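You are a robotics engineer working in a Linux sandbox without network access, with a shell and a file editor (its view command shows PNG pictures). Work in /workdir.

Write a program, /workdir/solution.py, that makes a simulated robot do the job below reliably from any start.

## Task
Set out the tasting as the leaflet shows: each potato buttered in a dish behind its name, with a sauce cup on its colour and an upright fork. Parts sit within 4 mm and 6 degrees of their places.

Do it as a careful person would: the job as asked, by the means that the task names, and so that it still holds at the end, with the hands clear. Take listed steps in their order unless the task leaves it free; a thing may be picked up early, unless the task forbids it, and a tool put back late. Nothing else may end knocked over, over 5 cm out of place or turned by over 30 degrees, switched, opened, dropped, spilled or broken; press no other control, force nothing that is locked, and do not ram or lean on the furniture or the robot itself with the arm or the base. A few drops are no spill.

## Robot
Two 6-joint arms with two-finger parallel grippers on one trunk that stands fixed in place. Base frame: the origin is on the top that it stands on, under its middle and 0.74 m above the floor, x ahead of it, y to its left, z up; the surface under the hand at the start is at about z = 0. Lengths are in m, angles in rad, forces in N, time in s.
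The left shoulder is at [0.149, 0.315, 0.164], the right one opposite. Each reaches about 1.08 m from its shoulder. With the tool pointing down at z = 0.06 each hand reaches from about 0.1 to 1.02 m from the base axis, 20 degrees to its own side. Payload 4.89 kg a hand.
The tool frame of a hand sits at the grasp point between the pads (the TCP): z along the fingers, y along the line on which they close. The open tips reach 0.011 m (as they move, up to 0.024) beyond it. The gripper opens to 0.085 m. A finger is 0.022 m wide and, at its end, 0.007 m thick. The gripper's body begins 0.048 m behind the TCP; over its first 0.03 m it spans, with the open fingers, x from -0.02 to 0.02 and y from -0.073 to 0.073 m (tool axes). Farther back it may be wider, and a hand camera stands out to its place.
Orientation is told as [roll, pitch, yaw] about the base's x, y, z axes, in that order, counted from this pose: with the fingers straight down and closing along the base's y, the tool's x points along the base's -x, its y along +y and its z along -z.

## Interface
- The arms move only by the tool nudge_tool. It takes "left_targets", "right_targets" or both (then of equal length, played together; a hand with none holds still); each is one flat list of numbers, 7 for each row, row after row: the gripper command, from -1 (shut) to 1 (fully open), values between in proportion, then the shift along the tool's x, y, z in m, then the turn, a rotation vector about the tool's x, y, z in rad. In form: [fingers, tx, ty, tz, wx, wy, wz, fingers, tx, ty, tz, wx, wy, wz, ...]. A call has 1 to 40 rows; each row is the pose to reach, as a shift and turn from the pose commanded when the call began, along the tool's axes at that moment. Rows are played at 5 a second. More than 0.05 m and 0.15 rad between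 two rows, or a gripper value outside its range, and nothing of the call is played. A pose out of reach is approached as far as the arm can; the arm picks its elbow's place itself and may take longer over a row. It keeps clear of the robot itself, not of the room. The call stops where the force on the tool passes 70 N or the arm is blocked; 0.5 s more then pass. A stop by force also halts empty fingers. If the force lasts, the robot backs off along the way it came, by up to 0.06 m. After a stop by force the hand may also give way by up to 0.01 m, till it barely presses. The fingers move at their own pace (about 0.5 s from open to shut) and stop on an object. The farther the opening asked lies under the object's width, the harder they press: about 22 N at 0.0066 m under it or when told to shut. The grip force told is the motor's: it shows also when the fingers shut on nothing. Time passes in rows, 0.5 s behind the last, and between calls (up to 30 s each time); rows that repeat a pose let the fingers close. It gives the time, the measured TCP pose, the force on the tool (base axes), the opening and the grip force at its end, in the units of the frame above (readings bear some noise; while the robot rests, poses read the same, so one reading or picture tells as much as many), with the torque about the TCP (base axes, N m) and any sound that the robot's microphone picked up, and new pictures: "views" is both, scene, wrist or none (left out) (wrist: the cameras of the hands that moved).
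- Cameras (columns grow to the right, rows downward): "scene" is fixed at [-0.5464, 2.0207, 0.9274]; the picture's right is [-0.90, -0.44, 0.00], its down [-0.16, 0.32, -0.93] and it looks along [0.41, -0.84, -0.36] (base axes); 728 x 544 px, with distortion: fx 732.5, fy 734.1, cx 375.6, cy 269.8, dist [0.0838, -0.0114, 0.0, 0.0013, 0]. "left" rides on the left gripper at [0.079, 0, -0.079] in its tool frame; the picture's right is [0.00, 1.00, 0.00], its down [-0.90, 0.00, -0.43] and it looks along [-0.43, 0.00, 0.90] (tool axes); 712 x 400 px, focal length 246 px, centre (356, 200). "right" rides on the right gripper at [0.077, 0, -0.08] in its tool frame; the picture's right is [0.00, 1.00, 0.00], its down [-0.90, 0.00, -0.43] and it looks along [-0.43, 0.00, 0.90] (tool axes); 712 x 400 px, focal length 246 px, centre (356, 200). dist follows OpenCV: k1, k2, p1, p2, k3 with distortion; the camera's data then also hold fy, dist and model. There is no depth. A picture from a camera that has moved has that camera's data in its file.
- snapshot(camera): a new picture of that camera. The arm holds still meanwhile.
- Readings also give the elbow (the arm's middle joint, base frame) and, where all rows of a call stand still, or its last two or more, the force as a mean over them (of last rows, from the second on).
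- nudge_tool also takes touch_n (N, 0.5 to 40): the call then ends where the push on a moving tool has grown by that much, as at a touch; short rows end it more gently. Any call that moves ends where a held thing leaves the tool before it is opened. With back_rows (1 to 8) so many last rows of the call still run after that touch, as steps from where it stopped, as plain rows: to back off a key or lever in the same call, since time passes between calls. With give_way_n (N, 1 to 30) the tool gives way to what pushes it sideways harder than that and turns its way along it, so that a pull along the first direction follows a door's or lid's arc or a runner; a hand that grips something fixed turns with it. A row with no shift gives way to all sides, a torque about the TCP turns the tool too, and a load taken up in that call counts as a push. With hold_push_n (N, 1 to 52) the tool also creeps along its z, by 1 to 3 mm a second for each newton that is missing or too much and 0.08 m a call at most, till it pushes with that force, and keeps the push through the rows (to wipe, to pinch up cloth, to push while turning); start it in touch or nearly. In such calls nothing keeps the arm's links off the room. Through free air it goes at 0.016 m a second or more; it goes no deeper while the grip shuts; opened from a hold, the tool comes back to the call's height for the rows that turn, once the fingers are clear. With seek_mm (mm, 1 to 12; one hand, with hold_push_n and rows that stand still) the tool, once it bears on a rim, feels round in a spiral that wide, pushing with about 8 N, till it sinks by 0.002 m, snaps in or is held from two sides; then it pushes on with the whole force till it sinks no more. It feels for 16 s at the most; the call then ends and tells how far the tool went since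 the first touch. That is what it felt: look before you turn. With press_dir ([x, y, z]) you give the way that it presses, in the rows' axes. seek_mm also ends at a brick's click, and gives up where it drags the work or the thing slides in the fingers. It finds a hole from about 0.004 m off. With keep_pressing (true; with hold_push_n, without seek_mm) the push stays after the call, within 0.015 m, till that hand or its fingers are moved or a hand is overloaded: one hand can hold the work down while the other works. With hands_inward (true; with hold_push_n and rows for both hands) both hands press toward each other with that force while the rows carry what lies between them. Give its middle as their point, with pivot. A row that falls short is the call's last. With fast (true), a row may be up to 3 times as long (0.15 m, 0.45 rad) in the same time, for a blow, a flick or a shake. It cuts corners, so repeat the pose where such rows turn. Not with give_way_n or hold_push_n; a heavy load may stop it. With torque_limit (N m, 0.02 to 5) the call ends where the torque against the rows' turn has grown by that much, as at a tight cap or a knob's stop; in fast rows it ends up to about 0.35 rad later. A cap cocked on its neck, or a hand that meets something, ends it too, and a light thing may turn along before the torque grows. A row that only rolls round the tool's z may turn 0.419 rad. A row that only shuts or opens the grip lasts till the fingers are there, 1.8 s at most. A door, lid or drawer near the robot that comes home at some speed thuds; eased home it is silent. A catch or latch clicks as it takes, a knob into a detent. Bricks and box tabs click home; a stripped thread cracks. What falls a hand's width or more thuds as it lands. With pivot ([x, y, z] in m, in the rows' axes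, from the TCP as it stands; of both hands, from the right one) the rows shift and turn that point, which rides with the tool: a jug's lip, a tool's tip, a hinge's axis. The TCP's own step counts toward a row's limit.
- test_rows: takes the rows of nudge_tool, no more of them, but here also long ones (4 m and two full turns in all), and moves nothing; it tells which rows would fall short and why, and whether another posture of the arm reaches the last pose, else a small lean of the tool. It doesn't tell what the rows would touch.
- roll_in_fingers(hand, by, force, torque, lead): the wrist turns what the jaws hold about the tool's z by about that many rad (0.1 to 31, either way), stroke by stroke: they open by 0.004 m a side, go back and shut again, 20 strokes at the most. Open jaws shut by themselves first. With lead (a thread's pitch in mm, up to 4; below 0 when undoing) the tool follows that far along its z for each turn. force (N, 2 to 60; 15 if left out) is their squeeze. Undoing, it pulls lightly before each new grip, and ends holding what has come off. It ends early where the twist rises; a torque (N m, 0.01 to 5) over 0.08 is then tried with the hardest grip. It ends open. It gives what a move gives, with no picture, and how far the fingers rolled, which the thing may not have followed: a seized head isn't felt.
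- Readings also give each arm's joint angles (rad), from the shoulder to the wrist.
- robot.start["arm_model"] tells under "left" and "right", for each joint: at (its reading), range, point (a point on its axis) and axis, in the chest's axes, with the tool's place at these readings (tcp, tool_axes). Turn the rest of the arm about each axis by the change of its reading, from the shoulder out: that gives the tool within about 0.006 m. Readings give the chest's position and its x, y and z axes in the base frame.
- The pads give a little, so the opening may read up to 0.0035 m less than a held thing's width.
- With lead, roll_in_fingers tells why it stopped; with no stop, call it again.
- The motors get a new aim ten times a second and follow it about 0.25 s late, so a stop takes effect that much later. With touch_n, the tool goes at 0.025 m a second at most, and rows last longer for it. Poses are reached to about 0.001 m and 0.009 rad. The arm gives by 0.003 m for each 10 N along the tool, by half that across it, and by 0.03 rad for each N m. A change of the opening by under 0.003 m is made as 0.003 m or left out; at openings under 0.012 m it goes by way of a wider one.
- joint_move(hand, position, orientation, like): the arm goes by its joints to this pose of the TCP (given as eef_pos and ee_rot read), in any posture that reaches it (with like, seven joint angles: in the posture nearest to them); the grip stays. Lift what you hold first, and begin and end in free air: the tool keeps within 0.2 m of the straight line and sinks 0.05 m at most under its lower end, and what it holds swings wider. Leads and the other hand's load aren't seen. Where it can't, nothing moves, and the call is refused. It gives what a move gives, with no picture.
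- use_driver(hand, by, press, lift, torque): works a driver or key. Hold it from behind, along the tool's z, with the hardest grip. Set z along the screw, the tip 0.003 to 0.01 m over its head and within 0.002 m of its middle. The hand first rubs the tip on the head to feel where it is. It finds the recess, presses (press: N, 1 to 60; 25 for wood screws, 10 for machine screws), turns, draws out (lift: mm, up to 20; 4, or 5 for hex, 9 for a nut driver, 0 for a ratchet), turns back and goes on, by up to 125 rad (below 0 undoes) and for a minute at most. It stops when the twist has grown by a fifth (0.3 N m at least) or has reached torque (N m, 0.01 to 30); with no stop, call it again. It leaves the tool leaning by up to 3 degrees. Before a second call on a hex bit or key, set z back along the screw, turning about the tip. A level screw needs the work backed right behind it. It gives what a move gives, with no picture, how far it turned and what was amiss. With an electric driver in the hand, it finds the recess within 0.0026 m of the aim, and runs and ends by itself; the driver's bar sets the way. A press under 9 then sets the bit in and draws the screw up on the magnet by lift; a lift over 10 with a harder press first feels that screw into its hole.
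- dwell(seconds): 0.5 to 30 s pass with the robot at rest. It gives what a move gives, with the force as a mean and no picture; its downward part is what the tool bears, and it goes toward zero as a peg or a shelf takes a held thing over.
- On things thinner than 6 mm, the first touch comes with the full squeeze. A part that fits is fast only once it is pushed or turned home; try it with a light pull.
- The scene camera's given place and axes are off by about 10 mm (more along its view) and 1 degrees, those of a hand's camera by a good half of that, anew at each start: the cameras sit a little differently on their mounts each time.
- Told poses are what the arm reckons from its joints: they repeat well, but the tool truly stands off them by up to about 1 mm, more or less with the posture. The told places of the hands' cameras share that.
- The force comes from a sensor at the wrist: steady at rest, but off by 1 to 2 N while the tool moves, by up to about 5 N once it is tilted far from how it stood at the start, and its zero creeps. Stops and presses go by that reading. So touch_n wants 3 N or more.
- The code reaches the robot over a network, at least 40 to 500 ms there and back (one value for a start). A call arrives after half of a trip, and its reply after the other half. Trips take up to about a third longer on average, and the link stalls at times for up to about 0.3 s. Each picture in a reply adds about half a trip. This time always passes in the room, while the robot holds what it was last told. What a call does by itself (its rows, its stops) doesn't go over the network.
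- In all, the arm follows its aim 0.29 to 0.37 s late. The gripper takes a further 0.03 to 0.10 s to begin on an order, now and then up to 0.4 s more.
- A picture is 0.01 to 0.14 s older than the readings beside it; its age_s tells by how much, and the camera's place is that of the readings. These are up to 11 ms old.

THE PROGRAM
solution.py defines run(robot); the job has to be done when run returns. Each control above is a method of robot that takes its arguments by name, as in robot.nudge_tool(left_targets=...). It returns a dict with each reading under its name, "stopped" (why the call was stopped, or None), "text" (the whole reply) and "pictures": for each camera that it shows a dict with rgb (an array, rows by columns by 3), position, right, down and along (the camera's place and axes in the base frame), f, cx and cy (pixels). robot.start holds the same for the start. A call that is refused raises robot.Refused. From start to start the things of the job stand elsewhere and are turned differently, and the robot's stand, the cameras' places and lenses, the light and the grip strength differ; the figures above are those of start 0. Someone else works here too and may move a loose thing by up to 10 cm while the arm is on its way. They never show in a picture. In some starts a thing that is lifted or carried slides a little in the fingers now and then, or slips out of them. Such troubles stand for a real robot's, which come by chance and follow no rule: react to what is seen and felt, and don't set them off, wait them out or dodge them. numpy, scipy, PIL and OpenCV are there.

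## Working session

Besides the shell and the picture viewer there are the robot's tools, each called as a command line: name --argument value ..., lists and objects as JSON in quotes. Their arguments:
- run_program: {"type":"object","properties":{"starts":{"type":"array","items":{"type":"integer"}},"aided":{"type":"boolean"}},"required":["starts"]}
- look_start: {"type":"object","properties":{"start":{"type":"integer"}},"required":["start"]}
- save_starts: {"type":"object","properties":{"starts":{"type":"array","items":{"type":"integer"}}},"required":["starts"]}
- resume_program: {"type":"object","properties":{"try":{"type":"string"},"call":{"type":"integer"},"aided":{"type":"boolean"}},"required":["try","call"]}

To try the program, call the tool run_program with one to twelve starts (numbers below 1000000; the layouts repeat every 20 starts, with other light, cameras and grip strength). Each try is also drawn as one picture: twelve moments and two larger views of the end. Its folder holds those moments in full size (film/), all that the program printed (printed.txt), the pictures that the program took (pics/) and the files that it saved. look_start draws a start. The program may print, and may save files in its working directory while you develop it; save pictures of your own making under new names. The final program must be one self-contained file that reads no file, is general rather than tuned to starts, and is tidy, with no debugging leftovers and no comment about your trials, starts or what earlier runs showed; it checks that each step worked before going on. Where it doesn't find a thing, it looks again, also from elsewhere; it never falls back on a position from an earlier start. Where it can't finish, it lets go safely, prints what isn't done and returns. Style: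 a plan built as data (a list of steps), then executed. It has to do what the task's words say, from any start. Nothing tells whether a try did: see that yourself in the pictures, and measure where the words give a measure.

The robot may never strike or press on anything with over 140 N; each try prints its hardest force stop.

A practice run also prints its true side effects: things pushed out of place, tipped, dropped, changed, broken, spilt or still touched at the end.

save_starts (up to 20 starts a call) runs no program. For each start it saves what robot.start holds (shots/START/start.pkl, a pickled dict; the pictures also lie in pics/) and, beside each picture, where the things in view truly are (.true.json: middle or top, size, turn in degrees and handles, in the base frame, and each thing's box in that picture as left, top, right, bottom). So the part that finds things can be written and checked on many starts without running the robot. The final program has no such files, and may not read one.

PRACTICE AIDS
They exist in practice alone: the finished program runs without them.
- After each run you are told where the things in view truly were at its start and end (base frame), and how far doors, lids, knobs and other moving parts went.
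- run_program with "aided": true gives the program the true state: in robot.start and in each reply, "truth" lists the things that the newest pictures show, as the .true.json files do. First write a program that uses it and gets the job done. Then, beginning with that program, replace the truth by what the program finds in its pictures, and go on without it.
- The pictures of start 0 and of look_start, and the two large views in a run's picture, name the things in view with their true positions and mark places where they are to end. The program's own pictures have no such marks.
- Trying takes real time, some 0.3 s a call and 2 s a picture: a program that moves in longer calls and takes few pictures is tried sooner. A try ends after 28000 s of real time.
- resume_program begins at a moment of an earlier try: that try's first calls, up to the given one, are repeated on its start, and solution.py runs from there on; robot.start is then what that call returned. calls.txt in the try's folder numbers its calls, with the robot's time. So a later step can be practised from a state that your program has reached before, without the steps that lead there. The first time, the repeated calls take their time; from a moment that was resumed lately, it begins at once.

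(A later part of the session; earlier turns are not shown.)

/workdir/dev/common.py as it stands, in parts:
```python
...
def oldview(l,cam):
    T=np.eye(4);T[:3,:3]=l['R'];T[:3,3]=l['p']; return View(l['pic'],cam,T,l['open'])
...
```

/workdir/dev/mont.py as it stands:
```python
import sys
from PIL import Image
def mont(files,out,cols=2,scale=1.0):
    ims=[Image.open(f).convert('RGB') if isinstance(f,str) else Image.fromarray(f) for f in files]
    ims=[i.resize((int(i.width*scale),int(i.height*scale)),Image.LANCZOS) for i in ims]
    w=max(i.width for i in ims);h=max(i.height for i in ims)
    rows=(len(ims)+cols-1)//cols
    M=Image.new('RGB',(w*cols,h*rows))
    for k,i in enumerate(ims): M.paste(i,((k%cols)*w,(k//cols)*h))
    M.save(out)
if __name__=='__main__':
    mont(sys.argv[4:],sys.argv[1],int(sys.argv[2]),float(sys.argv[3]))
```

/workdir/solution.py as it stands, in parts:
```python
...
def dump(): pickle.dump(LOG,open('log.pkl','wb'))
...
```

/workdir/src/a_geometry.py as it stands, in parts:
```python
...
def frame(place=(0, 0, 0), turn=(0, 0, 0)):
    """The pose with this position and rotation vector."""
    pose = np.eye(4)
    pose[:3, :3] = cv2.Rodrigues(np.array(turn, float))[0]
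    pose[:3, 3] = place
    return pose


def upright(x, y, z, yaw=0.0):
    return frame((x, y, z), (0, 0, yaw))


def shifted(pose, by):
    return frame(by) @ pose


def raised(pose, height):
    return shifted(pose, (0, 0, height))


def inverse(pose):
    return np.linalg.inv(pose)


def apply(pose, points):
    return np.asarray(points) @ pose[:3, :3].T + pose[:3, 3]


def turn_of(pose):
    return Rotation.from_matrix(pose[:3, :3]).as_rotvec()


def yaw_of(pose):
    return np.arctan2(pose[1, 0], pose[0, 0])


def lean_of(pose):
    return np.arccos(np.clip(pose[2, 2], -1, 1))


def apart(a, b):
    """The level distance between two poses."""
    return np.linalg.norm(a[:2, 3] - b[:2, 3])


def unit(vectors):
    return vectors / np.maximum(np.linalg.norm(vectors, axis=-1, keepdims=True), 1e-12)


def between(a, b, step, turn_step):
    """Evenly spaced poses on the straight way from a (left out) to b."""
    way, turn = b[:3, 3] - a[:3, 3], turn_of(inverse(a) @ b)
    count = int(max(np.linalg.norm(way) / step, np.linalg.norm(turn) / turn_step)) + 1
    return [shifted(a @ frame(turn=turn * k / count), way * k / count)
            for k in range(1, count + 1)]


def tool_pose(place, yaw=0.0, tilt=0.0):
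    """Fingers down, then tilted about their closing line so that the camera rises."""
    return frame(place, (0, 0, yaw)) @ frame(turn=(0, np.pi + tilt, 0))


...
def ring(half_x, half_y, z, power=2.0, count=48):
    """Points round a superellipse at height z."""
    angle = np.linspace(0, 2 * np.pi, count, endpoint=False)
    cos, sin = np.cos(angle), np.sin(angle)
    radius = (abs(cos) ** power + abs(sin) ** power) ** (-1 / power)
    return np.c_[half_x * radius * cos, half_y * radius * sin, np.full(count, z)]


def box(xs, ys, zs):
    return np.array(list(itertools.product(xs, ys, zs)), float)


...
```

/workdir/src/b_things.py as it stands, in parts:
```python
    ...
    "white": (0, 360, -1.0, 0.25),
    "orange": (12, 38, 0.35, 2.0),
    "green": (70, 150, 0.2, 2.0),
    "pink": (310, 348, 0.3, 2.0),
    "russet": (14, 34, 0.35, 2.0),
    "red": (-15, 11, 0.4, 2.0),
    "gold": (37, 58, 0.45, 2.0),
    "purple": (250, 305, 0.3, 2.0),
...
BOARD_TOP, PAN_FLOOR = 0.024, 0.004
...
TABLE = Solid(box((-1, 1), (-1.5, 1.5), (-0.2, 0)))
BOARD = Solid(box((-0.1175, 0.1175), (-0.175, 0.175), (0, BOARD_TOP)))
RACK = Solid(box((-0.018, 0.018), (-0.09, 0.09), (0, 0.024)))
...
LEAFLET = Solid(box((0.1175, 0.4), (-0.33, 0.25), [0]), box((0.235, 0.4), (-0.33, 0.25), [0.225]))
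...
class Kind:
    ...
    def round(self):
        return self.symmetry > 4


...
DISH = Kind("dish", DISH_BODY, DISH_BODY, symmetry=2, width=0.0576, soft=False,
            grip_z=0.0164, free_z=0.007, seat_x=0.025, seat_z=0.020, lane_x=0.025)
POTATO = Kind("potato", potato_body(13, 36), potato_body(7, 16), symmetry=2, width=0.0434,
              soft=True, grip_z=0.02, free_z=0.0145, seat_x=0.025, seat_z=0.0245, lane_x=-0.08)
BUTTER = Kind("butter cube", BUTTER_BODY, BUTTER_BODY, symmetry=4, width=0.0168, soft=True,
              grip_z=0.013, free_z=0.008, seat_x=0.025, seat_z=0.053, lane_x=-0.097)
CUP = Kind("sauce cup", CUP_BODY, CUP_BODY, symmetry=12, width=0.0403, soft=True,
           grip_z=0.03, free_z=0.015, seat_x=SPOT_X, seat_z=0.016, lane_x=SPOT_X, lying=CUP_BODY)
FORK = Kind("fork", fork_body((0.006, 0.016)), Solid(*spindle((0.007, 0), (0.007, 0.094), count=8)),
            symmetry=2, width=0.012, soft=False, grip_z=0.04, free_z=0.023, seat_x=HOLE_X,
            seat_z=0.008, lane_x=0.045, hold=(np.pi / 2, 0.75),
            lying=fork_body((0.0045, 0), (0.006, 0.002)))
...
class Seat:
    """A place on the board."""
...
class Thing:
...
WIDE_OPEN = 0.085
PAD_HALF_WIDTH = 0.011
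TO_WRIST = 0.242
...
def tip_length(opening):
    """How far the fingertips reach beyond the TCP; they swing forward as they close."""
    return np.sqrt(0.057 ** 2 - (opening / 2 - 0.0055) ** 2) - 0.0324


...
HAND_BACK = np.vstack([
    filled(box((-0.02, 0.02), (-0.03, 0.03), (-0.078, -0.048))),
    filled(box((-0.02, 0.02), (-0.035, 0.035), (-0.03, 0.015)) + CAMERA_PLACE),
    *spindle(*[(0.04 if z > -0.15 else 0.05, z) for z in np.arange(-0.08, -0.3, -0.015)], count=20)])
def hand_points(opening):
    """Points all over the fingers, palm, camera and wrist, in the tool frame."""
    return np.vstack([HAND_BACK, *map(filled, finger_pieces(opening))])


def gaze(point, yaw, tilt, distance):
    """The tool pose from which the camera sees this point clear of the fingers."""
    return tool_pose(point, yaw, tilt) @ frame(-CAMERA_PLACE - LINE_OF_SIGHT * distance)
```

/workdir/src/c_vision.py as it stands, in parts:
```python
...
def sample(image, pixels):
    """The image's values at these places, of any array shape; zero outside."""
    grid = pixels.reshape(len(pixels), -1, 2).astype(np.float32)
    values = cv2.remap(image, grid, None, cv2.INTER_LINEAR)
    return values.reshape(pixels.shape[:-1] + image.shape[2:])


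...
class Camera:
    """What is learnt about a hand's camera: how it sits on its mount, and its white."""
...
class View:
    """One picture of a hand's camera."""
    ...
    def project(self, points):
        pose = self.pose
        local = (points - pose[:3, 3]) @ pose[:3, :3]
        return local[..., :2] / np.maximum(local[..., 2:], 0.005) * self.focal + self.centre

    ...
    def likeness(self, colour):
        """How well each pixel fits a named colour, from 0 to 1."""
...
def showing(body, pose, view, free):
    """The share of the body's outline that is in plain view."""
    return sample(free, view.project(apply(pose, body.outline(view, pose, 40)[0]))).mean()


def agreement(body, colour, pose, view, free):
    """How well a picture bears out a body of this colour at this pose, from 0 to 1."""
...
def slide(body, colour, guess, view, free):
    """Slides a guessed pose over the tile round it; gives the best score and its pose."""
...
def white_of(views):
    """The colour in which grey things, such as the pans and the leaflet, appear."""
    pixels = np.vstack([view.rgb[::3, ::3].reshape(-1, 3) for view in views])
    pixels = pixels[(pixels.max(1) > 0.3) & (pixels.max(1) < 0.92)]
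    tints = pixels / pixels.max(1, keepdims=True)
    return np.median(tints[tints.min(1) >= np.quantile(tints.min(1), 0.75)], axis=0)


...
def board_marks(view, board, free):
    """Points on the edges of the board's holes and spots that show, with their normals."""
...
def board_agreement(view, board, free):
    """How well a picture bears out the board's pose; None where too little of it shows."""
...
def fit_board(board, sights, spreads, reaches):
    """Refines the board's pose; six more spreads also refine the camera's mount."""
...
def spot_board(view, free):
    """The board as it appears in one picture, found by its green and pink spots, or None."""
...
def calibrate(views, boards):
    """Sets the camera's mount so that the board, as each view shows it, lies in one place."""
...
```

```bash
cd /workdir && sed -i 's/"orange": (12, 38, 0.35/"orange": (12, 38, 0.28/; s/"russet": (14, 34, 0.35/"russet": (14, 32, 0.28/; s/"red": (-15, 11, 0.4/"red": (-15, 9, 0.3/; s/"gold": (37, 58, 0.45/"gold": (37, 58, 0.4/' src/b_things.py
cat > src/d_arm.py <<'E'
# ---------------------------------------------------------------------------- the arms

ROWS_PER_CALL, ROWS_PER_SECOND = 40, 5
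SMALLEST_GRIP_STEP = 0.0031


class Trouble(Exception):
    """A step did not go as it should."""


class Arm:
    def __init__(self, robot, side):
        self.robot, self.side = robot, side
        self.base = np.array(robot.start["arm_model"][side]["point"][0][:2])
        self.camera = Camera()
        self.asked = WIDE_OPEN
        self.read(robot.start)

    def read(self, reply):
        turn = Rotation.from_euler("xyz", reply[f"{self.side}_ee_rot"]).as_rotvec()
        self.tool = frame(reply[f"{self.side}_eef_pos"], turn) @ tool_pose((0, 0, 0))
        self.opening = reply[f"{self.side}_opening"]
        self.squeeze = reply[f"{self.side}_grasp_force"]
        self.stopped = reply["stopped"]

    def targets(self, steps):
        fingers = np.clip(2 * self.asked / WIDE_OPEN - 1, -1, 1)
        rows = [np.r_[fingers, step[:3, 3], turn_of(step)] for step in steps]
        return {f"{self.side}_targets": np.ravel(rows).tolist()}

    def nudge(self, steps, **options):
        try:
            self.read(self.robot.nudge_tool(**self.targets(steps), **options))
        except self.robot.Refused as refusal:
            raise Trouble(f"a move was refused: {refusal}") from refusal

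    def advance(self, *way, speed=0.2, **options):
        """Goes through these poses in straight lines; tells whether it got to the last."""
        poses = [pose for a, b in zip((self.tool, *way), way)
                 for pose in between(a, b, speed / ROWS_PER_SECOND, 0.13)] + [way[-1]]
        for first in range(0, len(poses), ROWS_PER_CALL):
            batch = poses[first:first + ROWS_PER_CALL]
            self.nudge(inverse(self.tool) @ batch, **options)
            miss = inverse(self.tool) @ batch[-1]
            if self.stopped or np.linalg.norm(np.r_[miss[:3, 3], 0.1 * turn_of(miss)]) > 0.008:
                return False
        return True

    def move(self, *way, **options):
        if not self.advance(*way, **options):
            raise Trouble(f"the {self.side} arm did not get there: {self.stopped or 'fell short'}")

    def feel_to(self, pose, speed, touch):
        """Goes toward a pose till it touches something; gives the height that is left."""
        self.advance(pose, speed=speed, touch_n=touch)
        return self.tool[2, 3] - pose[2, 3]

    def suits(self, tool):
        """Whether the wrist keeps off the arm's own base and off the table at this pose."""
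        wrist = apply(tool, (0, 0, -TO_WRIST))
        outward = wrist[:2] - self.base
        droop = 0.1 * np.sin(np.arctan2(tool[:2, 2] @ unit(outward), -tool[2, 2]))
        return np.linalg.norm(outward) > 0.255 and wrist[2] - max(droop, 0) > 0.11

    def reaches(self, *way):
        try:
            reply = self.robot.test_rows(**self.targets(inverse(self.tool) @ way))
        except self.robot.Refused:
            return False
        return "fall short" not in reply["text"]

    def set_fingers(self, opening):
        self.asked = opening
        self.nudge([frame()])

    def grip(self, kind):
        """Rigid things are simply clamped. Soft ones are first just touched, then held."""
        if not kind.soft:
            self.set_fingers(kind.width - 0.008)
            return
        for opening in kind.width - 0.0005 * np.arange(6):
            self.set_fingers(opening + 0.004)
            self.set_fingers(opening)
            if self.squeeze >= 0.4:
                self.set_fingers(opening - SMALLEST_GRIP_STEP)
                return

    def holds(self, kind):
        return self.squeeze > 1.5 and abs(self.opening - kind.width) < 0.005

    def look(self):
        picture = self.robot.snapshot(camera=self.side)["pictures"][self.side]
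        return View(picture, self.camera, self.tool, self.opening)


E
cat > src/e_world.py <<'E'
# ---------------------------------------------------------------------------- what is where

SURE = 0.5


def turned_near(pose, yaw, symmetry):
    """Of the poses that look alike, the one whose yaw is nearest to this one."""
    period = 2 * np.pi / symmetry
    return pose @ upright(0, 0, 0, period * np.round((yaw - yaw_of(pose)) / period))


class World:
    def __init__(self, seats):
        self.things = [Thing(seat.kind, seat.colour) for seat in seats]
        self.board = None
        self.fixtures = {TABLE: frame()}

    def others(self, thing=None):
        return [other for other in self.things if other is not thing and not other.lost]

    def on_board(self, point):
        return bool(np.all(abs(apply(inverse(self.board), point)[:2]) < BOARD.high[:2]))

    def misplacement(self, thing):
        """How far a thing is from its seat, in metres and in radians."""
        off = inverse(thing.seat.pose(self.board)) @ thing.pose
        spin = 0 if thing.kind.round else yaw_of(turned_near(off, 0, thing.kind.symmetry))
        middle = thing.kind.body.middle
        return np.linalg.norm(apply(off, middle) - middle), np.hypot(spin, lean_of(off))

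    def seated(self, thing):
        if thing.lost or thing.seat is None:
            return False
        distance, angle = self.misplacement(thing)
        return distance < 0.003 and angle < np.radians(4.5)

    def move_board(self, board):
        """Takes the board to be at a new pose, with all that is on it."""
        for thing in self.others():
            if self.on_board(thing.middle):
                thing.pose = board @ inverse(self.board) @ thing.pose
        self.board = self.fixtures[BOARD] = board
        self.fixtures.setdefault(LEAFLET, board)

    def align_forks(self):
        """The forks face across their rack, whose line they mark."""
        forks = [thing for thing in self.others()
                 if thing.kind is FORK and lean_of(thing.pose) < 0.2]
        if len(forks) > 1:
            places = np.array([fork.pose[:2, 3] for fork in forks])
            slopes = [(b[0] - a[0]) / (a[1] - b[1]) for a, b in itertools.combinations(places, 2)]
            yaw = np.arctan(np.median(slopes))
            for fork, place in zip(forks, places):
                fork.pose = upright(*place, FORK.seat_z, yaw)
            self.fixtures[RACK] = upright(*places.mean(0), 0, yaw)

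    # ------------------------------------------------------------------------ keeping clear

    def gap(self, points, ignore=()):
        """How near these points come to anything."""
        obstacles = list(self.fixtures.items()) + [
            (thing.kind.bulk, thing.pose) for thing in self.others() if thing not in ignore]
        return min(solid.distance(apply(inverse(pose), points)) for solid, pose in obstacles)

    def route(self, stations, points, ignore=()):
        """Tool poses that lead by these stations, each leg high enough for the points."""
        way = []
        for ends in zip(stations, stations[1:]):
            lowest = max(end[2, 3] for end in ends)
            for z in np.arange(lowest, max(lowest, 0.3) + 0.001, 0.01):
                start, end = (raised(end, z - end[2, 3]) for end in ends)
                if all(self.gap(apply(pose, points), ignore) > 0.012
                       for pose in between(start, end, 0.015, 0.1)):
                    break
            way += [start, end]
        return way + [stations[-1]]

    # ------------------------------------------------------------------------ seeing

    def sights(self, thing, middle, views):
        """Each view, with the part of it in which nothing hides a thing at this place."""
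        def nearer(view):
            return [other.points for other in self.others(thing)
                    if np.linalg.norm(other.middle - view.eye) < np.linalg.norm(middle - view.eye)]

        return [(view, view.free(nearer(view))) for view in views]

    def refined(self, thing, pose, sights, spreads, axes=None):
        """The pose fitted to the pictures, and how well the best two of them bear it out."""
        body = thing.body(pose)
        pose = fit(body, pose, sights, spreads, axes)
        scores = sorted(agreement(body, thing.colour, pose, *sight) for sight in sights)
        return np.mean(scores[-2:]), pose

    def track(self, thing, views):
        """Looks for a thing close to where it was, and notes whether it is there."""
        sights = self.sights(thing, thing.middle, views)
        body = thing.body(thing.pose)
        spins_unseen = thing.kind in (CUP, FORK) and lean_of(thing.pose) < 0.6
        spreads = [0.003, 0.003, 0, 0, 0, 0 if spins_unseen else 0.08]
        guesses = [thing.pose] + [slide(body, thing.colour, thing.pose, *sight)[1]
                                  for sight in sights]
        fits = [self.refined(thing, guess, sights, spreads) for guess in guesses]
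        score, pose = max(fits, key=lambda item: item[0] - 15 * apart(item[1], thing.pose))
        thing.lost = score < SURE or apart(pose, thing.pose) > 0.008
        if not thing.lost:
            thing.pose = pose
        return not thing.lost

    def in_plain_view(self, thing, views):
        """Whether these pictures show the thing's place well enough to miss it there."""
        good = sum(showing(thing.body(thing.pose), thing.pose, view, free) > 0.7
                   and unit(view.eye - thing.middle)[2] > 0.7
                   for view, free in self.sights(thing, thing.middle, views))
        return good >= min(2, len(views))

    def resting_poses(self, kind, x, y, thorough):
        """The ways in which a thing of this kind may rest at a place."""
        floor = BOARD_TOP if self.on_board((x, y, 0)) else PAN_FLOOR
        half_turn = np.pi / kind.symmetry if thorough else 0.31
        if kind is FORK:
            yield upright(x, y, FORK.seat_z)
        else:
            for yaw in [0] if kind.round else np.arange(-half_turn, half_turn, 0.12):
                yield upright(x, y, floor, yaw)
        if thorough and kind.lying:
            fallen = frame(turn=(0, np.pi / 2 - (0.1 if kind is CUP else 0), 0))
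            middle, lowest = apply(fallen, kind.lying.middle), apply(fallen, kind.lying.points)[:, 2].min()
            for yaw in np.arange(-np.pi, np.pi, 0.12):
                yield upright(x, y, floor, yaw) @ shifted(fallen, (-middle[0], 0, -lowest))

    def candidates(self, thing, views, place, thorough):
        """Poses within reach of a place at which the pictures show such a thing."""
        steps = np.arange(-0.21, 0.22, TILE)
        found = []
        for view in views:
            free = view.free([other.points for other in self.others(thing)])
            tinted = cv2.dilate(cv2.blur(view.likeness(thing.colour) * free, (5, 5)),
                                np.ones((61, 61), np.uint8))
            tiles = box(place[0] + steps, place[1] + steps, [0.025])
            for x, y, _ in tiles[sample(tinted, view.project(tiles)) > 0.6]:
                found.append(max((slide(thing.body(guess), thing.colour, guess, view, free)
                                  for guess in self.resting_poses(thing.kind, x, y, thorough)),
                                 key=lambda item: item[0]))
        found.sort(key=lambda item: -item[0])
        lean = 0.1 if thorough else 0
        spreads = [0.004, 0.004, 0.003 if thorough else 0.0005, lean, lean, 0.1]
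        return [self.refined(thing, pose, self.sights(thing, apply(pose, thing.kind.bulk.middle), views), spreads)
                for score, pose in found[:24] if score > 0.3]

    def recognise(self, wanted, views, place, thorough):
        """Checks the known things in these pictures, and looks for the wanted ones."""
        for thing in self.others():
            if self.in_plain_view(thing, views):
                self.track(thing, views)
        alike = {(thing.kind, thing.colour): thing for thing in wanted if thing.lost}
        offers = [(score, pose, sort) for sort, thing in alike.items()
                  for score, pose in self.candidates(thing, views, place, thorough) if score > SURE]
        offers.sort(key=lambda offer: -offer[0] + 0.2 * (offer[2] == (CUP, "white")))
        for _, pose, (kind, colour) in offers:
            missing = [thing for thing in wanted
                       if thing.lost and (thing.kind, thing.colour) == (kind, colour)]
            core = kind.bulk.middle + np.vstack([(kind.bulk.points - kind.bulk.middle) * 0.6, [0, 0, 0]])
            if missing and all(other.kind.bulk.distance(apply(inverse(other.pose) @ pose, core)) > 0
                               for other in self.others()):
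                thing = min(missing, key=lambda t: 0 if t.pose is None else apart(t.pose, pose))
                thing.pose = turned_near(pose, 0, kind.symmetry) if lean_of(pose) < 0.6 else pose
                thing.lost = False


E
cat > src/f_grasps.py <<'E'
# ---------------------------------------------------------------------------- grasps

TILTS = np.arange(-0.45, 1.4, 0.15)
RELEASE = 0.006


@dataclass
class Grasp:
    cost: float
    hold: np.ndarray    # the tool in the thing's frame
    spin: np.ndarray    # the thing in its seat's frame, once it is put down
    opening: float      # of the fingers on their way down


def slope_of(tool):
    """The hand's tilt about its closing line."""
    return np.arctan2(tool[2, 0], -tool[2, 2])


def bite(room, tilt):
    """How far the pads may reach past their contact, with so much room under it."""
    return min(0.019, (room - PAD_HALF_WIDTH * abs(np.sin(tilt))) / max(np.cos(tilt), 0.1))


def grasps(thing):
    """The ways to take a thing so that it can be put into its seat, the best first."""
    kind = thing.kind
    contact = np.array([0, 0, kind.grip_z])
    room = apply(thing.pose, contact)[2] - thing.points[:, 2].min() - 0.002
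    sides = 24 if kind is FORK else kind.symmetry
    found = []
    for side, tilt in itertools.product(np.arange(sides) * 2 * np.pi / sides, TILTS):
        hold = tool_pose(contact, side, tilt)
        tool = thing.pose @ hold
        if abs(tool[2, 1]) > 0.5 or not -0.5 < slope_of(tool) < 1.4:
            continue
        depth = min(bite(kind.grip_z - kind.free_z, tilt), bite(room, slope_of(tool)))
        hold = hold @ frame((0, 0, depth - tip_length(kind.width)))
        heading = np.arctan2(-tool[0, 1], tool[1, 1])
        for spin in np.arange(kind.symmetry) * 2 * np.pi / kind.symmetry:
            cost = (abs(tilt - kind.hold[1]) + 3 * abs(tool[2, 1])
                    + 0.4 * abs(wrapped(side + spin - kind.hold[0]))
                    + 0.3 * abs(wrapped(heading - kind.hold[0]))
                    + 200 * max(0.0, 0.002 - depth))
            found += [Grasp(cost + extra, hold, upright(0, 0, 0, spin), kind.width + slack)
                      for slack, extra in ((0.016, 0), (0.008, 0.2))]
    return sorted(found, key=lambda grasp: grasp.cost)


E
python - <<'E'
s=open('/workdir/src/a_geometry.py').read()
s=s.replace('''def unit(vectors):''','''def wrapped(angle):
    return (angle + np.pi) % (2 * np.pi) - np.pi


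def unit(vectors):''')
open('/workdir/src/a_geometry.py','w').write(s)
E
cat > src/g_job.py <<'E'
# ---------------------------------------------------------------------------- the work

TRIES = 6
HOVER = 0.026
CARRY_Z = 0.048
PARKING = {"left": tool_pose((0.36, 0.68, 0.28)), "right": tool_pose((0.42, -0.44, 0.28))}
FIRST_LOOKS = [(0.33, y, BOARD_TOP) for y in (0.0, 0.12, -0.12, 0.24)]
CALIBRATION_GAZES = ((0, -0.2, 0.24), (1.57, 0.3, 0.26), (0, 0.3, 0.2), (-1.57, 0.3, 0.26))


class Cook:
    def __init__(self, robot, seats):
        self.arms = {side: Arm(robot, side) for side in PARKING}
        self.world = World(seats)

    # ------------------------------------------------------------------------ getting about

    def way_to(self, arm, pose):
        return self.world.route([arm.tool, pose], hand_points(max(arm.asked, arm.opening)))

    def travel(self, arm, pose, opening=WIDE_OPEN):
        arm.asked = opening
        arm.move(*self.way_to(arm, pose))

    def park(self, arm):
        if apart(arm.tool, PARKING[arm.side]) > 0.02:
            self.travel(arm, PARKING[arm.side])

    def use(self, side):
        """This side's arm, once the other is out of its way."""
        for arm in self.arms.values():
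            if arm.side != side:
                self.park(arm)
        return self.arms[side]

    def sides_for(self, point):
        """Both sides, the handier one for this point first."""
        return sorted(self.arms, key=lambda side: abs(self.arms[side].base[1] - point[1])
                      + 2 * abs(self.arms[side].tool[1, 3] - point[1]))

    def clear_hands(self):
        for arm in self.arms.values():
            self.park(arm)

    # ------------------------------------------------------------------------ looking

    def sight_board(self, arm, poses):
        """Yields each picture from these poses that shows the board, with the board in it."""
        for pose in poses:
            self.travel(arm, pose, arm.asked)
            view = arm.look()
            board = spot_board(view, view.free())
            if board is not None:
                yield view, board

    def find_board(self, arm):
        for sighting in self.sight_board(arm, [gaze(point, 0, 0.3, 0.3) for point in FIRST_LOOKS]):
            return sighting
        raise Trouble("the board was not found")

    def calibrate_camera(self, side):
        arm = self.use(side)
        first = self.find_board(arm)
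        middle = np.r_[first[1][:2, 3], BOARD_TOP]
        more = list(self.sight_board(arm, [gaze(middle, *how) for how in CALIBRATION_GAZES]))
        if len(more) < 3:
            raise Trouble("the board showed in too few pictures")
        views, boards = zip(first, *more)
        board = calibrate(views, boards)
        if min(board_agreement(view, board, view.free()) or 0 for view in views) < SURE:
            raise Trouble("the pictures of the board do not agree")
        arm.camera.white = white_of(views)
        self.world.move_board(board)

    def look_round(self, place):
        """Three pictures of a place, from different sides."""
        arm = self.use(self.sides_for(place)[0])
        tilt = np.clip(0.3 + 3.5 * (0.33 - place[0]), -0.3, 1.0)
        views = []
        for aside, more_tilt in ((-0.07, 0), (0, 0.3), (0.07, 0)):
            point = np.r_[place[0], place[1] + aside, 0.02]
            self.travel(arm, gaze(point, 0, tilt + more_tilt, 0.26))
            views.append(arm.look())
        return views

    def find(self, things, near):
        """Looks round near a point, then all over the table, till these things are found."""
        world = self.world
        elsewhere = apply(world.board, box((-0.1, 0.07), (-0.4, -0.2, 0, 0.2, 0.4), [0]))
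        for place in [near, *sorted(elsewhere, key=lambda p: np.linalg.norm(p - near))]:
            views = self.look_round(place)
            if any(thing.pose is None for thing in things):
                world.recognise(things, views, place, thorough=False)
            if any(thing.lost for thing in things):
                world.recognise(things, views, place, thorough=True)
            if not any(thing.lost for thing in things):
                return
        raise Trouble(", ".join(str(thing) for thing in things if thing.lost) + " was not found")

    def survey_pan(self, beside, kinds):
        world = self.world
        self.find([thing for thing in world.things if thing.kind in kinds],
                  np.r_[world.board[:2, 3] + (-0.02, beside), 0])
        world.align_forks()

    def check_board(self, arm, view):
        """Makes sure from this picture that the board has not moved; tells whether it is so."""
        world = self.world
        free = view.free([thing.points for thing in world.others()])
        board = fit_board(world.board, [(view, free)], [0.001, 0.001, 0, 0, 0, 0.003], (4, 3, 2))
        score = board_agreement(view, board, free)
        return score is None or score > 0.4

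    # ------------------------------------------------------------------------ handling

    def part_for(self, seat):
        """The thing that belongs in a seat: of like ones, the nearest to the board."""
        world = self.world
        for thing in world.things:
            if thing.seat == seat:
                return thing
        spare = [thing for thing in world.things if thing.seat is None
                 and (thing.kind, thing.colour) == (seat.kind, seat.colour)]
        thing = min(spare, key=lambda t: np.inf if t.lost else apart(t.pose, world.board))
        thing.seat = seat
        return thing

    def load(self, thing):
        """A thing, and all that rides on it."""
        return [thing] + [other for other in self.world.others(thing)
                          if apart(other.pose, thing.pose) < 0.012
                          and other.middle[2] > thing.middle[2]]

    def choose_grasp(self, thing):
        world, kind = self.world, thing.kind
        seat, load = thing.seat.pose(world.board), self.load(thing)
        for side in self.sides_for(thing.middle):
            arm, asked = self.use(side), 0
            for grasp in grasps(thing):
                pick, put = thing.pose @ grasp.hold, seat @ grasp.spin @ grasp.hold
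                if (arm.suits(pick) and arm.suits(put)
                        and kind.bulk.distance(apply(grasp.hold, HAND_BACK)) > 0.004
                        and world.gap(apply(pick, hand_points(grasp.opening)), load) > 0.0005
                        and world.gap(apply(put, hand_points(kind.width + RELEASE)), load) > 0):
                    over = raised(pick, kind.bulk.high[2] + 0.03)
                    if arm.reaches(*self.way_to(arm, over), pick, over, raised(put, 0.1), put):
                        return arm, grasp
                    asked += 1
                    if asked == 25:
                        break
        raise Trouble(f"there is no way to take {thing}")

    def approach(self, arm, thing, grasp):
        """Brings the open fingers down round a thing, looking before and after."""
        world = self.world
        height = np.clip(np.ptp(thing.points[:, 2]), 0.06, 0.09)
        self.travel(arm, raised(thing.pose @ grasp.hold, height), grasp.opening)
        if not world.track(thing, [arm.look()]):
            raise Trouble(f"{thing} is not where it was")
        if arm.feel_to(thing.pose @ grasp.hold, 0.016, 4) > 0.004:
            thing.lost = True
            raise Trouble(f"the hand met something on its way down to {thing}")
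        if not world.track(thing, [arm.look()]):
            raise Trouble(f"{thing} is not between the fingers")
        arm.move(thing.pose @ grasp.hold, speed=0.02)

    def carry(self, arm, thing, grasp):
        """Takes a held thing along its lane to just above its seat."""
        world, kind = self.world, thing.kind
        load = self.load(thing)
        seat = thing.seat.pose(frame())
        from_y = np.clip(apply(inverse(world.board), thing.middle)[1], -0.19, 0.19)
        lane = [frame((kind.lane_x, y, CARRY_Z)) for y in (from_y, seat[1, 3])]
        if abs(from_y - seat[1, 3]) < 0.04:
            lane = []
        stations = [raised(arm.tool, max(CARRY_Z - thing.points[:, 2].min(), 0.02))]
        stations += [world.board @ pose @ grasp.spin @ grasp.hold
                     for pose in (*lane, raised(seat, HOVER))]
        points = np.vstack([hand_points(kind.width), apply(inverse(grasp.hold), kind.bulk.points)])
        arrived = arm.advance(*world.route(stations, points, load), speed=0.12)
        thing.pose = arm.tool @ inverse(grasp.hold)
        if not arm.holds(kind):
            raise Trouble(f"{thing} slipped out of the fingers")
        if not arrived:
            raise Trouble(f"{thing} could not be carried over: {arm.stopped or 'fell short'}")

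    def check_hold(self, thing, grasp, view):
        """Notes how a thing has slid in the fingers, if it has."""
        world = self.world
        sights = [(view, view.free())]
        unmoved = agreement(thing.kind.body, thing.colour, thing.pose, *sights[0])
        fits = [world.refined(thing, raised(thing.pose, -sunk), sights,
                              [0.003, 0.0005, 0.003, 0.005, 0.1, 0.01], view.tool)
                for sunk in (0, 0.004, 0.008)]
        score, pose = max(fits, key=lambda item: item[0])
        if score > max(unmoved + 0.15, SURE):
            thing.pose, grasp.hold = pose, inverse(pose) @ view.tool

    def lower(self, arm, thing, grasp):
        """Lets a held thing down into its seat, feeling about where it catches on the edge."""
        kind = thing.kind
        put = thing.seat.pose(self.world.board) @ grasp.spin @ grasp.hold
        for offset in [(0, 0, 0), *ring(0.0015, 0.0015, 0, count=4)]:
            aim = shifted(put, offset)
            arm.move(raised(aim, 0.021 if kind is FORK else 0.014), speed=0.04)
            if arm.feel_to(raised(aim, 0.0004), 0.005, 8 if kind is FORK else 3) < 0.004:
                return
            if not arm.holds(kind):
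                raise Trouble(f"{thing} slipped out of the fingers")

    def let_go(self, arm, kind):
        if arm.opening < kind.width + RELEASE:
            arm.set_fingers(kind.width + RELEASE)
        arm.move(raised(arm.tool, np.clip(kind.bulk.high[2], 0.06, 0.09)), speed=0.08)

    def transfer(self, thing):
        """One try at taking a thing from where it is to its seat."""
        world, kind = self.world, thing.kind
        arm, grasp = self.choose_grasp(thing)
        try:
            self.approach(arm, thing, grasp)
            arm.grip(kind)
            if not arm.holds(kind):
                raise Trouble(f"the fingers got no hold of {thing}")
            self.carry(arm, thing, grasp)
            view = arm.look()
            self.check_hold(thing, grasp, view)
            self.check_board(arm, view)
            self.lower(arm, thing, grasp)
        except Trouble:
            thing.lost = True
            raise
        finally:
            self.let_go(arm, kind)
        thing.pose = thing.seat.pose(world.board)
        world.track(thing, [arm.look()])

    def set_out(self, seat):
        thing = self.part_for(seat)
        if thing.lost:
            self.find([thing], self.world.board[:3, 3] if thing.pose is None else thing.middle)
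        if not self.world.seated(thing):
            self.transfer(thing)
        if not self.world.seated(thing):
            raise Trouble(f"{thing} is not seen in its place")

    def inspect(self):
        world = self.world
        for x in (-0.02, 0.08):
            place = apply(world.board, (x, 0, 0))
            world.recognise([], self.look_round(place), place, thorough=False)


E
cat > src/h_plan.py <<'E'
# ---------------------------------------------------------------------------- the plan


@dataclass(frozen=True)
class Step:
    title: str
    action: object
    arguments: tuple = ()


# The leaflet's order. Each row is filled so that nothing is carried over what is in place.
LEFTWARD, RIGHTWARD = (3, 2, 1, 0), (0, 1, 2, 3)
ROWS = ((DISH, LEFTWARD), (POTATO, RIGHTWARD), (BUTTER, RIGHTWARD), (CUP, LEFTWARD), (FORK, LEFTWARD))
SEATS = [Seat(kind, column) for kind, columns in ROWS for column in columns]

PLAN = [
    Step("calibrating the right camera", Cook.calibrate_camera, ("right",)),
    Step("surveying the right pan", Cook.survey_pan, (-0.37, (POTATO, BUTTER, FORK))),
    Step("calibrating the left camera", Cook.calibrate_camera, ("left",)),
    Step("surveying the left pan", Cook.survey_pan, (0.35, (DISH, CUP))),
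    *[Step(f"setting out {seat}", Cook.set_out, (seat,)) for seat in SEATS],
    Step("checking the finished board", Cook.inspect),
    Step("clearing the hands", Cook.clear_hands),
]


def perform(cook, step):
    """Tries a step till it works; tells whether it did."""
    for _ in range(TRIES):
        try:
            step.action(cook, *step.arguments)
            return True
        except Trouble as trouble:
            print(f"{step.title}: {trouble}")
    return False


def run(robot):
    cook = Cook(robot, SEATS)
    failed = [step.title for step in PLAN if not perform(cook, step)]
    print("Not done: " + "; ".join(failed) if failed else "The tasting is set out.")
E
cat > dev/tail.py <<'E'


# ======================================================================= DEV ONLY
import pickle as _pk, time as _time, builtins as _bi, traceback as _tb
np.set_printoptions(precision=1, suppress=True, linewidth=200)
_out = open('out.txt', 'w'); _D = dict(views=[], truth={}, clock=0, calls=0, states=[])
def _say(*a): _bi.print(*a, file=_out, flush=True)
def print(*a): _bi.print(*a); _say('!!', *a)
def _p(P): return f"{P[:3,3]*1000} yaw {np.degrees(yaw_of(P)):.1f} lean {np.degrees(lean_of(P)):.1f}"
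def _name(t): return {DISH:'oval dish',BUTTER:'butter cube',FORK:'tasting fork',POTATO:f'baked {t.colour} potato',CUP:f'{t.colour} sauce cup'}[t.kind]
def _err(t):
    T = [x for x in _D.get('last') or [] if x['name'] == _name(t)]
    if not T or t.pose is None: return ''
    x = min(T, key=lambda x: np.linalg.norm(x['centre'] - t.middle))
    return f"| err {(t.middle - x['centre'])*1000} {(np.degrees(yaw_of(t.pose)) - x['yaw'] + 45) % 90 - 45:.1f} tilt {x['tilt']}"
class _Robot:
    def __init__(s, r): s.r = r; s.start = r.start; s.Refused = r.Refused
    def __getattr__(s, name):
        def call(**kw):
            o = getattr(s.r, name)(**kw); _D['calls'] += 1
            if o.get('truth'): _D['last'] = o['truth']
            if name == 'nudge_tool':
                side = 'left' if 'left_targets' in kw else 'right'; rows = kw[side + '_targets']
                extra = [l for l in o['text'].split('\n') if 'sound' in l.lower() or 'heard' in l.lower() or 'thud' in l.lower()]
                _say(f"   #{_D['calls']} t{o['clock']} {side[0]} n{len(rows)//7} {np.array(o[side+'_eef_pos'])*1000} {o[side+'_ee_rot']} ask {(rows[0]+1)*42.5:.1f} op {o[side+'_opening']*1000:.1f}/{o[side+'_grasp_force']} F{o[side+'_ft_force']}", (o['stopped'] or '')[:100], *extra)
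            if name == 'test_rows' and 'fall' in o['text']: _say('   test', o['text'][:140])
            return o
        return call
def _wrap(cls, name, after=None, before=None):
    f = getattr(cls, name)
    def g(s, *a, **k):
        b = before(s, *a, **k) if before else None
        t = _time.process_time(); r = f(s, *a, **k); _D['dt'] = _time.process_time() - t
        if after: after(r, b, s, *a, **k)
        return r
    setattr(cls, name, g)
def _state():
    w = _D['cook'].world
    return dict(board=w.board, things=[(t.pose, t.lost, t.seat and SEATS.index(t.seat)) for t in w.things], rack=w.fixtures.get(RACK), leaflet=w.fixtures.get(LEAFLET),
                cams={k: (a.camera.mount, a.camera.white) for k, a in _D['cook'].arms.items()})
def _look(v, b, arm):
    v.n = len(_D['views']); cv2.imwrite(f'v{v.n:03d}.png', (v.rgb[..., ::-1] * 255).round().astype(np.uint8))
    _D['views'].append(dict(side=arm.side, told=v.told, tool=v.tool, opening=v.opening, truth=_D.get('last'), call=_D['calls'], **_state()))
    _say(f'  view {v.n}')
_wrap(Arm, 'look', _look)
_wrap(World, 'refined', lambda r, b, *a, **k: _D.setdefault('scores', []).append(round(float(r[0]), 2)))
def _b(s, thing, *a, **k): _D['scores'] = []; return thing.pose
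def _track(r, old, w, thing, views, *a, **k):
    m = w.misplacement(thing) if thing.seat else (1, 0)
    _say(f"  track {thing} {'ok' if r else 'LOST'} {_D['scores']} moved {(thing.pose-old)[:3,3]*1000}", f"SEAT {m[0]*1000:.1f}mm {np.degrees(m[1]):.1f}deg" if m[0] < .02 else '', _err(thing))
_wrap(World, 'track', _track, _b)
_wrap(World, 'candidates', lambda r, b, w, thing, *a, **k: _say(f"  cand {thing} {_D['dt']:.1f}s", *dict.fromkeys(f"{s:.2f}@{p[0,3]*100:.0f},{p[1,3]*100:.0f}" for s, p in sorted(r, key=lambda i: -i[0]) if s > .35)))
_wrap(World, 'recognise', lambda r, b, w, *a, **k: [_say(f"  found {t} {_p(t.pose)}", _err(t)) for t in b if not t.lost], lambda w, *a, **k: [t for t in w.things if t.lost])
_wrap(World, 'move_board', lambda r, b, w, B: _say('  board', _p(B), [(x['centre'], x['yaw']) for x in _D.get('last') or [] if 'board' in x['name']]))
_wrap(Cook, 'choose_grasp', lambda r, b, c, thing: _say(f"  grasp {r[0].side} cost {r[1].cost:.2f} tilt {slope_of(r[1].hold):.2f} side {np.degrees(np.arctan2(-r[1].hold[0,1], r[1].hold[1,1])):.0f} spin {np.degrees(yaw_of(r[1].spin)):.0f} open {r[1].opening:.4f} {_D['dt']:.1f}s"))
def _hold(r, old, c, thing, grasp, view):
    _say(f"  hold unmoved {agreement(thing.kind.body, thing.colour, old, view, view.free()):.2f} {_D['scores']} slid {(inverse(old) @ thing.pose)[:3,3]*1000} {np.degrees(turn_of(inverse(old) @ thing.pose))}", _err(thing))
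    w = c.world; free = view.free([t.points for t in w.others()])
    B = fit_board(w.board, [(view, free)], [0.001, 0.001, 0, 0, 0, 0.003], (4, 3, 2))
    _say(f"  boardfit n {len(board_marks(view, B, free)[0])} {board_agreement(view, B, free) or 0:.2f} {(thing.seat.pose(B) - thing.seat.pose(w.board))[:2,3]*1000}")
_wrap(Cook, 'check_hold', _hold, _b)
_wrap(Cook, '__init__', lambda r, b, c, *a: _D.update(cook=c))
_perform = perform
def perform(cook, step, *a):
    _say('==', step.title); return _perform(cook, step, *a)
_run = run
def run(robot):
    try: _run(_Robot(robot))
    except Exception: print(_tb.format_exc())
    finally: _pk.dump(_D['views'], open('views.pkl', 'wb'))
E
cat > build.sh <<'E'
#!/bin/bash
# ./build.sh            -> clean program;  ./build.sh dev [extra files] -> with logging
cd /workdir; cat src/[a-z]_*.py > solution.py
if [ "$1" = dev ]; then shift; cat dev/tail.py "$@" >> solution.py; fi
python -m py_compile solution.py && wc -l solution.py
E
chmod +x build.sh; ./build.sh dev
cat > dev/t9.py <<'E'
from common import *
cal=pickle.load(open('dev/cal1.pkl','rb'))
cams={s:Camera(cal['004_start0',s]) for s in('left','right')}
L=pickle.load(open('runs/003_start0/log.pkl','rb'))+pickle.load(open('runs/004_start0/log.pkl','rb'))
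for l in L: l.setdefault('open',.085)
w=World(SEATS); w.move_board(upright(.363,.03,0,0.0))
for tags,side,place,kinds in((('ltray',),'left',(.34,.38,0),(DISH,CUP)),(('rtray','forks'),'right',(.34,-.34,0),(POTATO,BUTTER,FORK))):
    cams[side].white=white_of([oldview(l,cams[side]) for l in L if l['side']==side and l['tag']=='board'])
    V=[oldview(l,cams[side]) for l in L if l['tag'] in tags][-3:]; t=time.time()
    W=[t for t in w.things if t.kind in kinds]; w.recognise(W,V,place,False); print(time.time()-t)
    for t in W: print(t,t.lost or (t.middle*1000,np.degrees(yaw_of(t.pose))))
w.align_forks()
for t,s in zip(w.things,SEATS):
    if t.lost: continue
    t0=time.time(); G=grasps(t); g=G[0]; print(t,len(G),round(g.cost,2),w.gap(apply(t.pose@g.hold,hand_points(g.opening)),[t]),w.gap(apply(s.pose(w.board)@g.spin@g.hold,hand_points(t.kind.width+RELEASE)),[t]),time.time()-t0)
    t.pose=s.pose(w.board)
E
python dev/t9.py
```

```text
1354 solution.py
6.560235023498535
the white dish (array([278.81, 398.28,  12.04]), np.float64(0.6893269199964777))
the white dish (array([284.43, 308.25,  12.24]), np.float64(5.546170966624271))
the white dish (array([414.32, 406.58,  12.23]), np.float64(6.084788572764773))
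the white dish (array([419.94, 316.72,  12.26]), np.float64(2.573019765583547))
the pink sauce cup (array([377.92, 484.44,  21.17]), np.float64(1.8491741337740006))
the green sauce cup (array([234.2, 475.4,  21.2]), np.float64(1.0232062594733606))
the white sauce cup (array([449.78, 489.28,  20.98]), np.float64(-0.7046550579980853))
the orange sauce cup (array([305.76, 479.92,  21.08]), np.float64(0.5023905524783193))
7.746607542037964
the russet potato (array([ 405.22, -250.34,   21.35]), np.float64(7.559450389158507))
the red potato (array([ 293.23, -256.93,   21.42]), np.float64(-0.029697923711774772))
the gold potato (array([ 410.25, -332.04,   21.37]), np.float64(7.247216201935757))
the purple potato (array([ 297.75, -338.81,   21.05]), np.float64(-0.685646789384852))
the yellow butter cube (array([ 378.02, -414.86,   12.18]), np.float64(4.555484597295429))
the yellow butter cube (array([ 322.2 , -418.21,   12.18]), np.float64(-1.7364956842570896))
the yellow butter cube (array([ 266.36, -421.94,   12.12]), np.float64(6.935328976404918))
the yellow butter cube (array([ 434.15, -411.49,   12.25]), np.float64(7.02433631951638))
the brown fork (array([ 193.34, -257.35,   54.9 ]), np.float64(7.3840790619888965))
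the brown fork (array([ 198.82, -344.89,   54.88]), np.float64(-3.8910516098018206))
the brown fork (array([ 201.66, -388.83,   54.92]), np.float64(-3.643579859570087))
the brown fork (array([ 196.05, -300.99,   54.93]), np.float64(-0.7690452158330603))
the white dish 104 0.0 0.010300404181075307 0.004434145040009031 0.010250568389892578
the white dish 104 0.03 0.015372013360326002 0.004434145040009031 0.009797096252441406
the white dish 104 0.03 0.011246588082023844 0.004434145040009031 0.009813070297241211
the white dish 104 0.01 0.015391984187862771 0.004434145040009031 0.009727716445922852
the russet potato 104 0.04 0.021358547029752494 0.0035694334042974465 0.009737253189086914
the red potato 104 0.0 0.016943398162016204 0.0035694334042974465 0.00974583625793457
the gold potato 104 0.04 0.021375220743790887 0.0035694334042974465 0.009682416915893555
the purple potato 104 0.0 0.016576117053434564 0.0035694334042974465 0.009665489196777344
the yellow butter cube 416 0.02 0.012897383698804207 0.0031329371867414232 0.013607263565063477
the yellow butter cube 416 0.01 0.012898169609200663 0.0031329371867414232 0.013663530349731445
the yellow butter cube 416 0.04 0.009059984784506703 0.00313293718674143 0.013763904571533203
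the yellow butter cube 416 0.04 0.012966410963875748 0.0031329371867414232 0.013704776763916016
the pink sauce cup 3744 0.01 0.022019484930604592 0.007876726635899785 0.048787593841552734
the green sauce cup 3744 0.01 0.022044135138829732 0.007876726635899785 0.05000472068786621
the white sauce cup 3744 0.0 0.02182727066844272 0.007876726635899785 0.05101919174194336
the orange sauce cup 3744 0.0 0.02192976666915948 0.007876726635899785 0.05283856391906738
the brown fork 1248 0.02 0.0074647263518336435 0.0020910679903266977 0.033186912536621094
the brown fork 1248 0.02 -0.0007697768638302302 0.0020910679903266977 0.03085184097290039
the brown fork 1248 0.02 -0.0030341522881866295 0.0020910679903266977 0.030219316482543945
the brown fork 1248 0.02 0.0074647263518336435 0.0020910679903266977 0.03061509132385254
```

run_program --starts '[5,10]' --aided true

```text
start 5: the program ran to its end; ended at 1262 s after 488 calls; force stops 0; side effects: none; picture: runs/009_start5/film.png
truly, at the start (base frame, m): tasting board middle [0.353, 0.013, 0.012], turned -89.0 degrees; oval dish middle [0.263, 0.282, 0.013], turned -88.0 degrees; baked russet potato middle [0.437, -0.293, 0.021], turned 1.0 degrees; butter cube middle [0.28, -0.448, 0.013], turned -90.0 degrees; orange sauce cup middle [0.295, 0.452, 0.021], turned -90.0 degrees; tasting fork middle [0.226, -0.276, 0.055], turned -93.0 degrees; oval dish middle [0.263, 0.372, 0.013], turned -93.0 degrees; baked red potato middle [0.325, -0.287, 0.021], turned -6.0 degrees; white sauce cup middle [0.439, 0.452, 0.021], turned -90.0 degrees; tasting fork middle [0.223, -0.32, 0.055], turned -93.0 degrees; oval dish middle [0.399, 0.282, 0.013], turned -91.0 degrees; baked gold potato middle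 [0.433, -0.375, 0.021], turned -1.0 degrees; butter cube middle [0.392, -0.454, 0.013], turned -92.0 degrees; green sauce cup middle [0.223, 0.452, 0.021], turned -90.0 degrees; tasting fork middle [0.221, -0.364, 0.055], turned -93.0 degrees; oval dish middle [0.399, 0.372, 0.013], turned -88.0 degrees
truly, at the end (base frame, m): tasting board middle [0.353, 0.013, 0.012], turned -89.0 degrees; oval dish middle [0.38, -0.029, 0.029], turned -89.0 degrees; baked russet potato middle [0.373, 0.139, 0.042], turned 2.0 degrees; butter cube middle [0.378, 0.055, 0.062], turned -89.0 degrees; orange sauce cup middle [0.29, 0.137, 0.033], turned -89.0 degrees; oval dish middle [0.376, 0.139, 0.029], turned -88.0 degrees; baked red potato middle [0.376, 0.055, 0.042], turned 2.0 degrees; butter cube middle [0.376, 0.139, 0.062], turned -88.0 degrees; white sauce cup middle [0.291, 0.053, 0.033], turned -87.0 degrees; oval dish middle [0.382, -0.112, 0.029], turned -89.0 degrees; baked gold potato middle [0.378, -0.029, 0.042], turned -3.0 degrees; butter cube middle [0.38, -0.028, 0.062], turned -89.0 degrees; green sauce cup middle [0.294, -0.031, 0.033], turned -91.0 degrees; oval dish middle [0.377, 0.055, 0.029], turned -88.0 degrees; baked purple potato middle [0.382, -0.112, 0.042], turned 1.0 degrees; butter cube middle [0.382, -0.112, 0.062], turned -88.0 degrees
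setting out the potato at RUSSET: the russet potato is not where it was
setting out the potato at RUSSET: the hand met something on its way down to the russet potato
setting out the fork at PURPLE: the brown fork is not between the fingers
setting out the fork at PURPLE: there is no way to take the brown fork
setting out the fork at PURPLE: there is no way to take the brown fork
setting out the fork at PURPLE: there is no way to take the brown fork
setting out the fork at PURPLE: there is no way to take the brown fork
setting out the fork at PURPLE: there is no way to take the brown fork
setting out the fork at GOLD: the brown fork is not where it was
setting out the fork at GOLD: the brown fork is not between the fingers
setting out the fork at GOLD: there is no way to take the brown fork
setting out the fork at GOLD: there is no way to take the brown fork
setting out the fork at GOLD: there is no way to take the brown fork
setting out the fork at GOLD: there is no way to take the brown fork
setting out the fork at RED: the brown fork is not where it was
setting out the fork at RED: the brown fork is not between the fingers
setting out the fork at RED: the brown fork is not where it was
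setting out the fork at RED: the brown fork is not between the fingers
setting out the fork at RED: there is no way to take the brown fork
setting out the fork at RED: there is no way to take the brown fork
setting out the fork at RUSSET: the brown fork is not between the fingers
setting out the fork at RUSSET: the brown fork is not where it was
setting out the fork at RUSSET: the brown fork is not between the fingers
setting out the fork at RUSSET: the brown fork is not between the fingers
setting out the fork at RUSSET: the brown fork is not where it was
setting out the fork at RUSSET: the brown fork is not where it was
Not done: setting out the fork at PURPLE; setting out the fork at GOLD; setting out the fork at RED; setting out the fork at RUSSET

start 10: the program ran to its end; ended at 2728 s after 1368 calls; force stops 0; side effects: tb potato0 broken; tb potato1 broken; tb potato2 broken; tb potato3 broken; picture: runs/009_start10/film.png
truly, at the start (base frame, m): tasting board middle [0.334, 0.018, 0.012], turned -90.0 degrees; oval dish middle [0.271, 0.326, 0.013], turned -94.0 degrees; baked russet potato middle [0.415, -0.269, 0.021], turned -4.0 degrees; butter cube middle [0.245, -0.41, 0.013], turned -95.0 degrees; orange sauce cup middle [0.321, 0.492, 0.021], turned -96.0 degrees; tasting fork middle [0.206, -0.234, 0.055], turned -98.0 degrees; oval dish middle [0.28, 0.416, 0.013], turned -99.0 degrees; baked red potato middle [0.304, -0.254, 0.021], turned -11.0 degrees; butter cube middle [0.301, -0.418, 0.013], turned -102.0 degrees; white sauce cup middle [0.464, 0.477, 0.021], turned -96.0 degrees; tasting fork middle [0.2, -0.278, 0.055], turned -98.0 degrees; oval dish middle [0.406, 0.312, 0.013], turned -97.0 degrees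; baked gold potato middle [0.404, -0.35, 0.021], turned -6.0 degrees; butter cube middle [0.356, -0.425, 0.013], turned -97.0 degrees; green sauce cup middle [0.249, 0.5, 0.021], turned -96.0 degrees; tasting fork middle [0.194, -0.321, 0.055], turned -98.0 degrees
truly, at the end (base frame, m): tasting board middle [0.334, 0.018, 0.012], turned -90.0 degrees; oval dish middle [0.359, -0.023, 0.029], turned -91.0 degrees; baked russet potato middle [0.415, -0.26, 0.021], turned -2.0 degrees; butter cube middle [0.354, 0.06, 0.034], turned -89.0 degrees; orange sauce cup middle [0.275, 0.145, 0.033], turned -96.0 degrees; tasting fork middle [0.43, -0.108, 0.055], turned -86.0 degrees; oval dish middle [0.361, 0.144, 0.029], turned -91.0 degrees; baked red potato middle [0.305, -0.247, 0.021], turned -10.0 degrees; butter cube middle [0.359, 0.143, 0.034], turned -91.0 degrees; white sauce cup middle [0.275, 0.061, 0.033], turned -96.0 degrees; tasting fork middle [0.43, -0.025, 0.055], turned -91.0 degrees; oval dish middle [0.359, -0.108, 0.029], turned -91.0 degrees; baked gold potato middle [0.404, -0.349, 0.021], turned -7.0 degrees; butter cube middle [0.358, -0.023, 0.034], turned -90.0 degrees; green sauce cup middle [0.274, -0.023, 0.033], turned -96.0 degrees; tasting fork middle [0.431, 0.059, 0.055], turned -90.0 degrees
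PURPLE: the fingers got no hold of the purple potato
setting out the butter cube at RUSSET: the yellow butter cube is not seen in its place
setting out the butter cube at RUSSET: the yellow butter cube is not where it was
setting out the butter cube at RUSSET: the yellow butter cube is not where it was
setting out the butter cube at RUSSET: the yellow butter cube is not where it was
setting out the butter cube at RUSSET: the yellow butter cube is not where it was
setting out the butter cube at RUSSET: the hand met something on its way down to the yellow butter cube
setting out the butter cube at RED: the yellow butter cube is not seen in its place
setting out the butter cube at RED: the yellow butter cube was not found
setting out the butter cube at RED: the yellow butter cube is not where it was
setting out the butter cube at RED: the hand met something on its way down to the yellow butter cube
setting out the butter cube at RED: the yellow butter cube is not where it was
setting out the butter cube at RED: the yellow butter cube is not where it was
setting out the butter cube at GOLD: the yellow butter cube is not seen in its place
setting out the butter cube at GOLD: the hand met something on its way down to the yellow butter cube
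setting out the butter cube at GOLD: the hand met something on its way down to the yellow butter cube
setting out the butter cube at GOLD: the hand met something on its way down to the yellow butter cube
setting out the butter cube at GOLD: the yellow butter cube is not where it was
setting out the butter cube at GOLD: the yellow butter cube is not where it was
setting out the butter cube at PURPLE: the yellow butter cube is not seen in its place
setting out the butter cube at PURPLE: the yellow butter cube is not where it was
setting out the butter cube at PURPLE: the yellow butter cube is not where it was
setting out the butter cube at PURPLE: the hand met something on its way down to the yellow butter cube
setting out the butter cube at PURPLE: the yellow butter cube is not where it was
setting out the butter cube at PURPLE: the yellow butter cube is not where it was
setting out the fork at PURPLE: the brown fork is not seen in its place
Not done: setting out the potato at RUSSET; setting out the potato at RED; setting out the potato at GOLD; setting out the potato at PURPLE; setting out the butter cube at RUSSET; setting out the butter cube at RED; setting out the butter cube at GOLD; setting out the butter cube at PURPLE
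```

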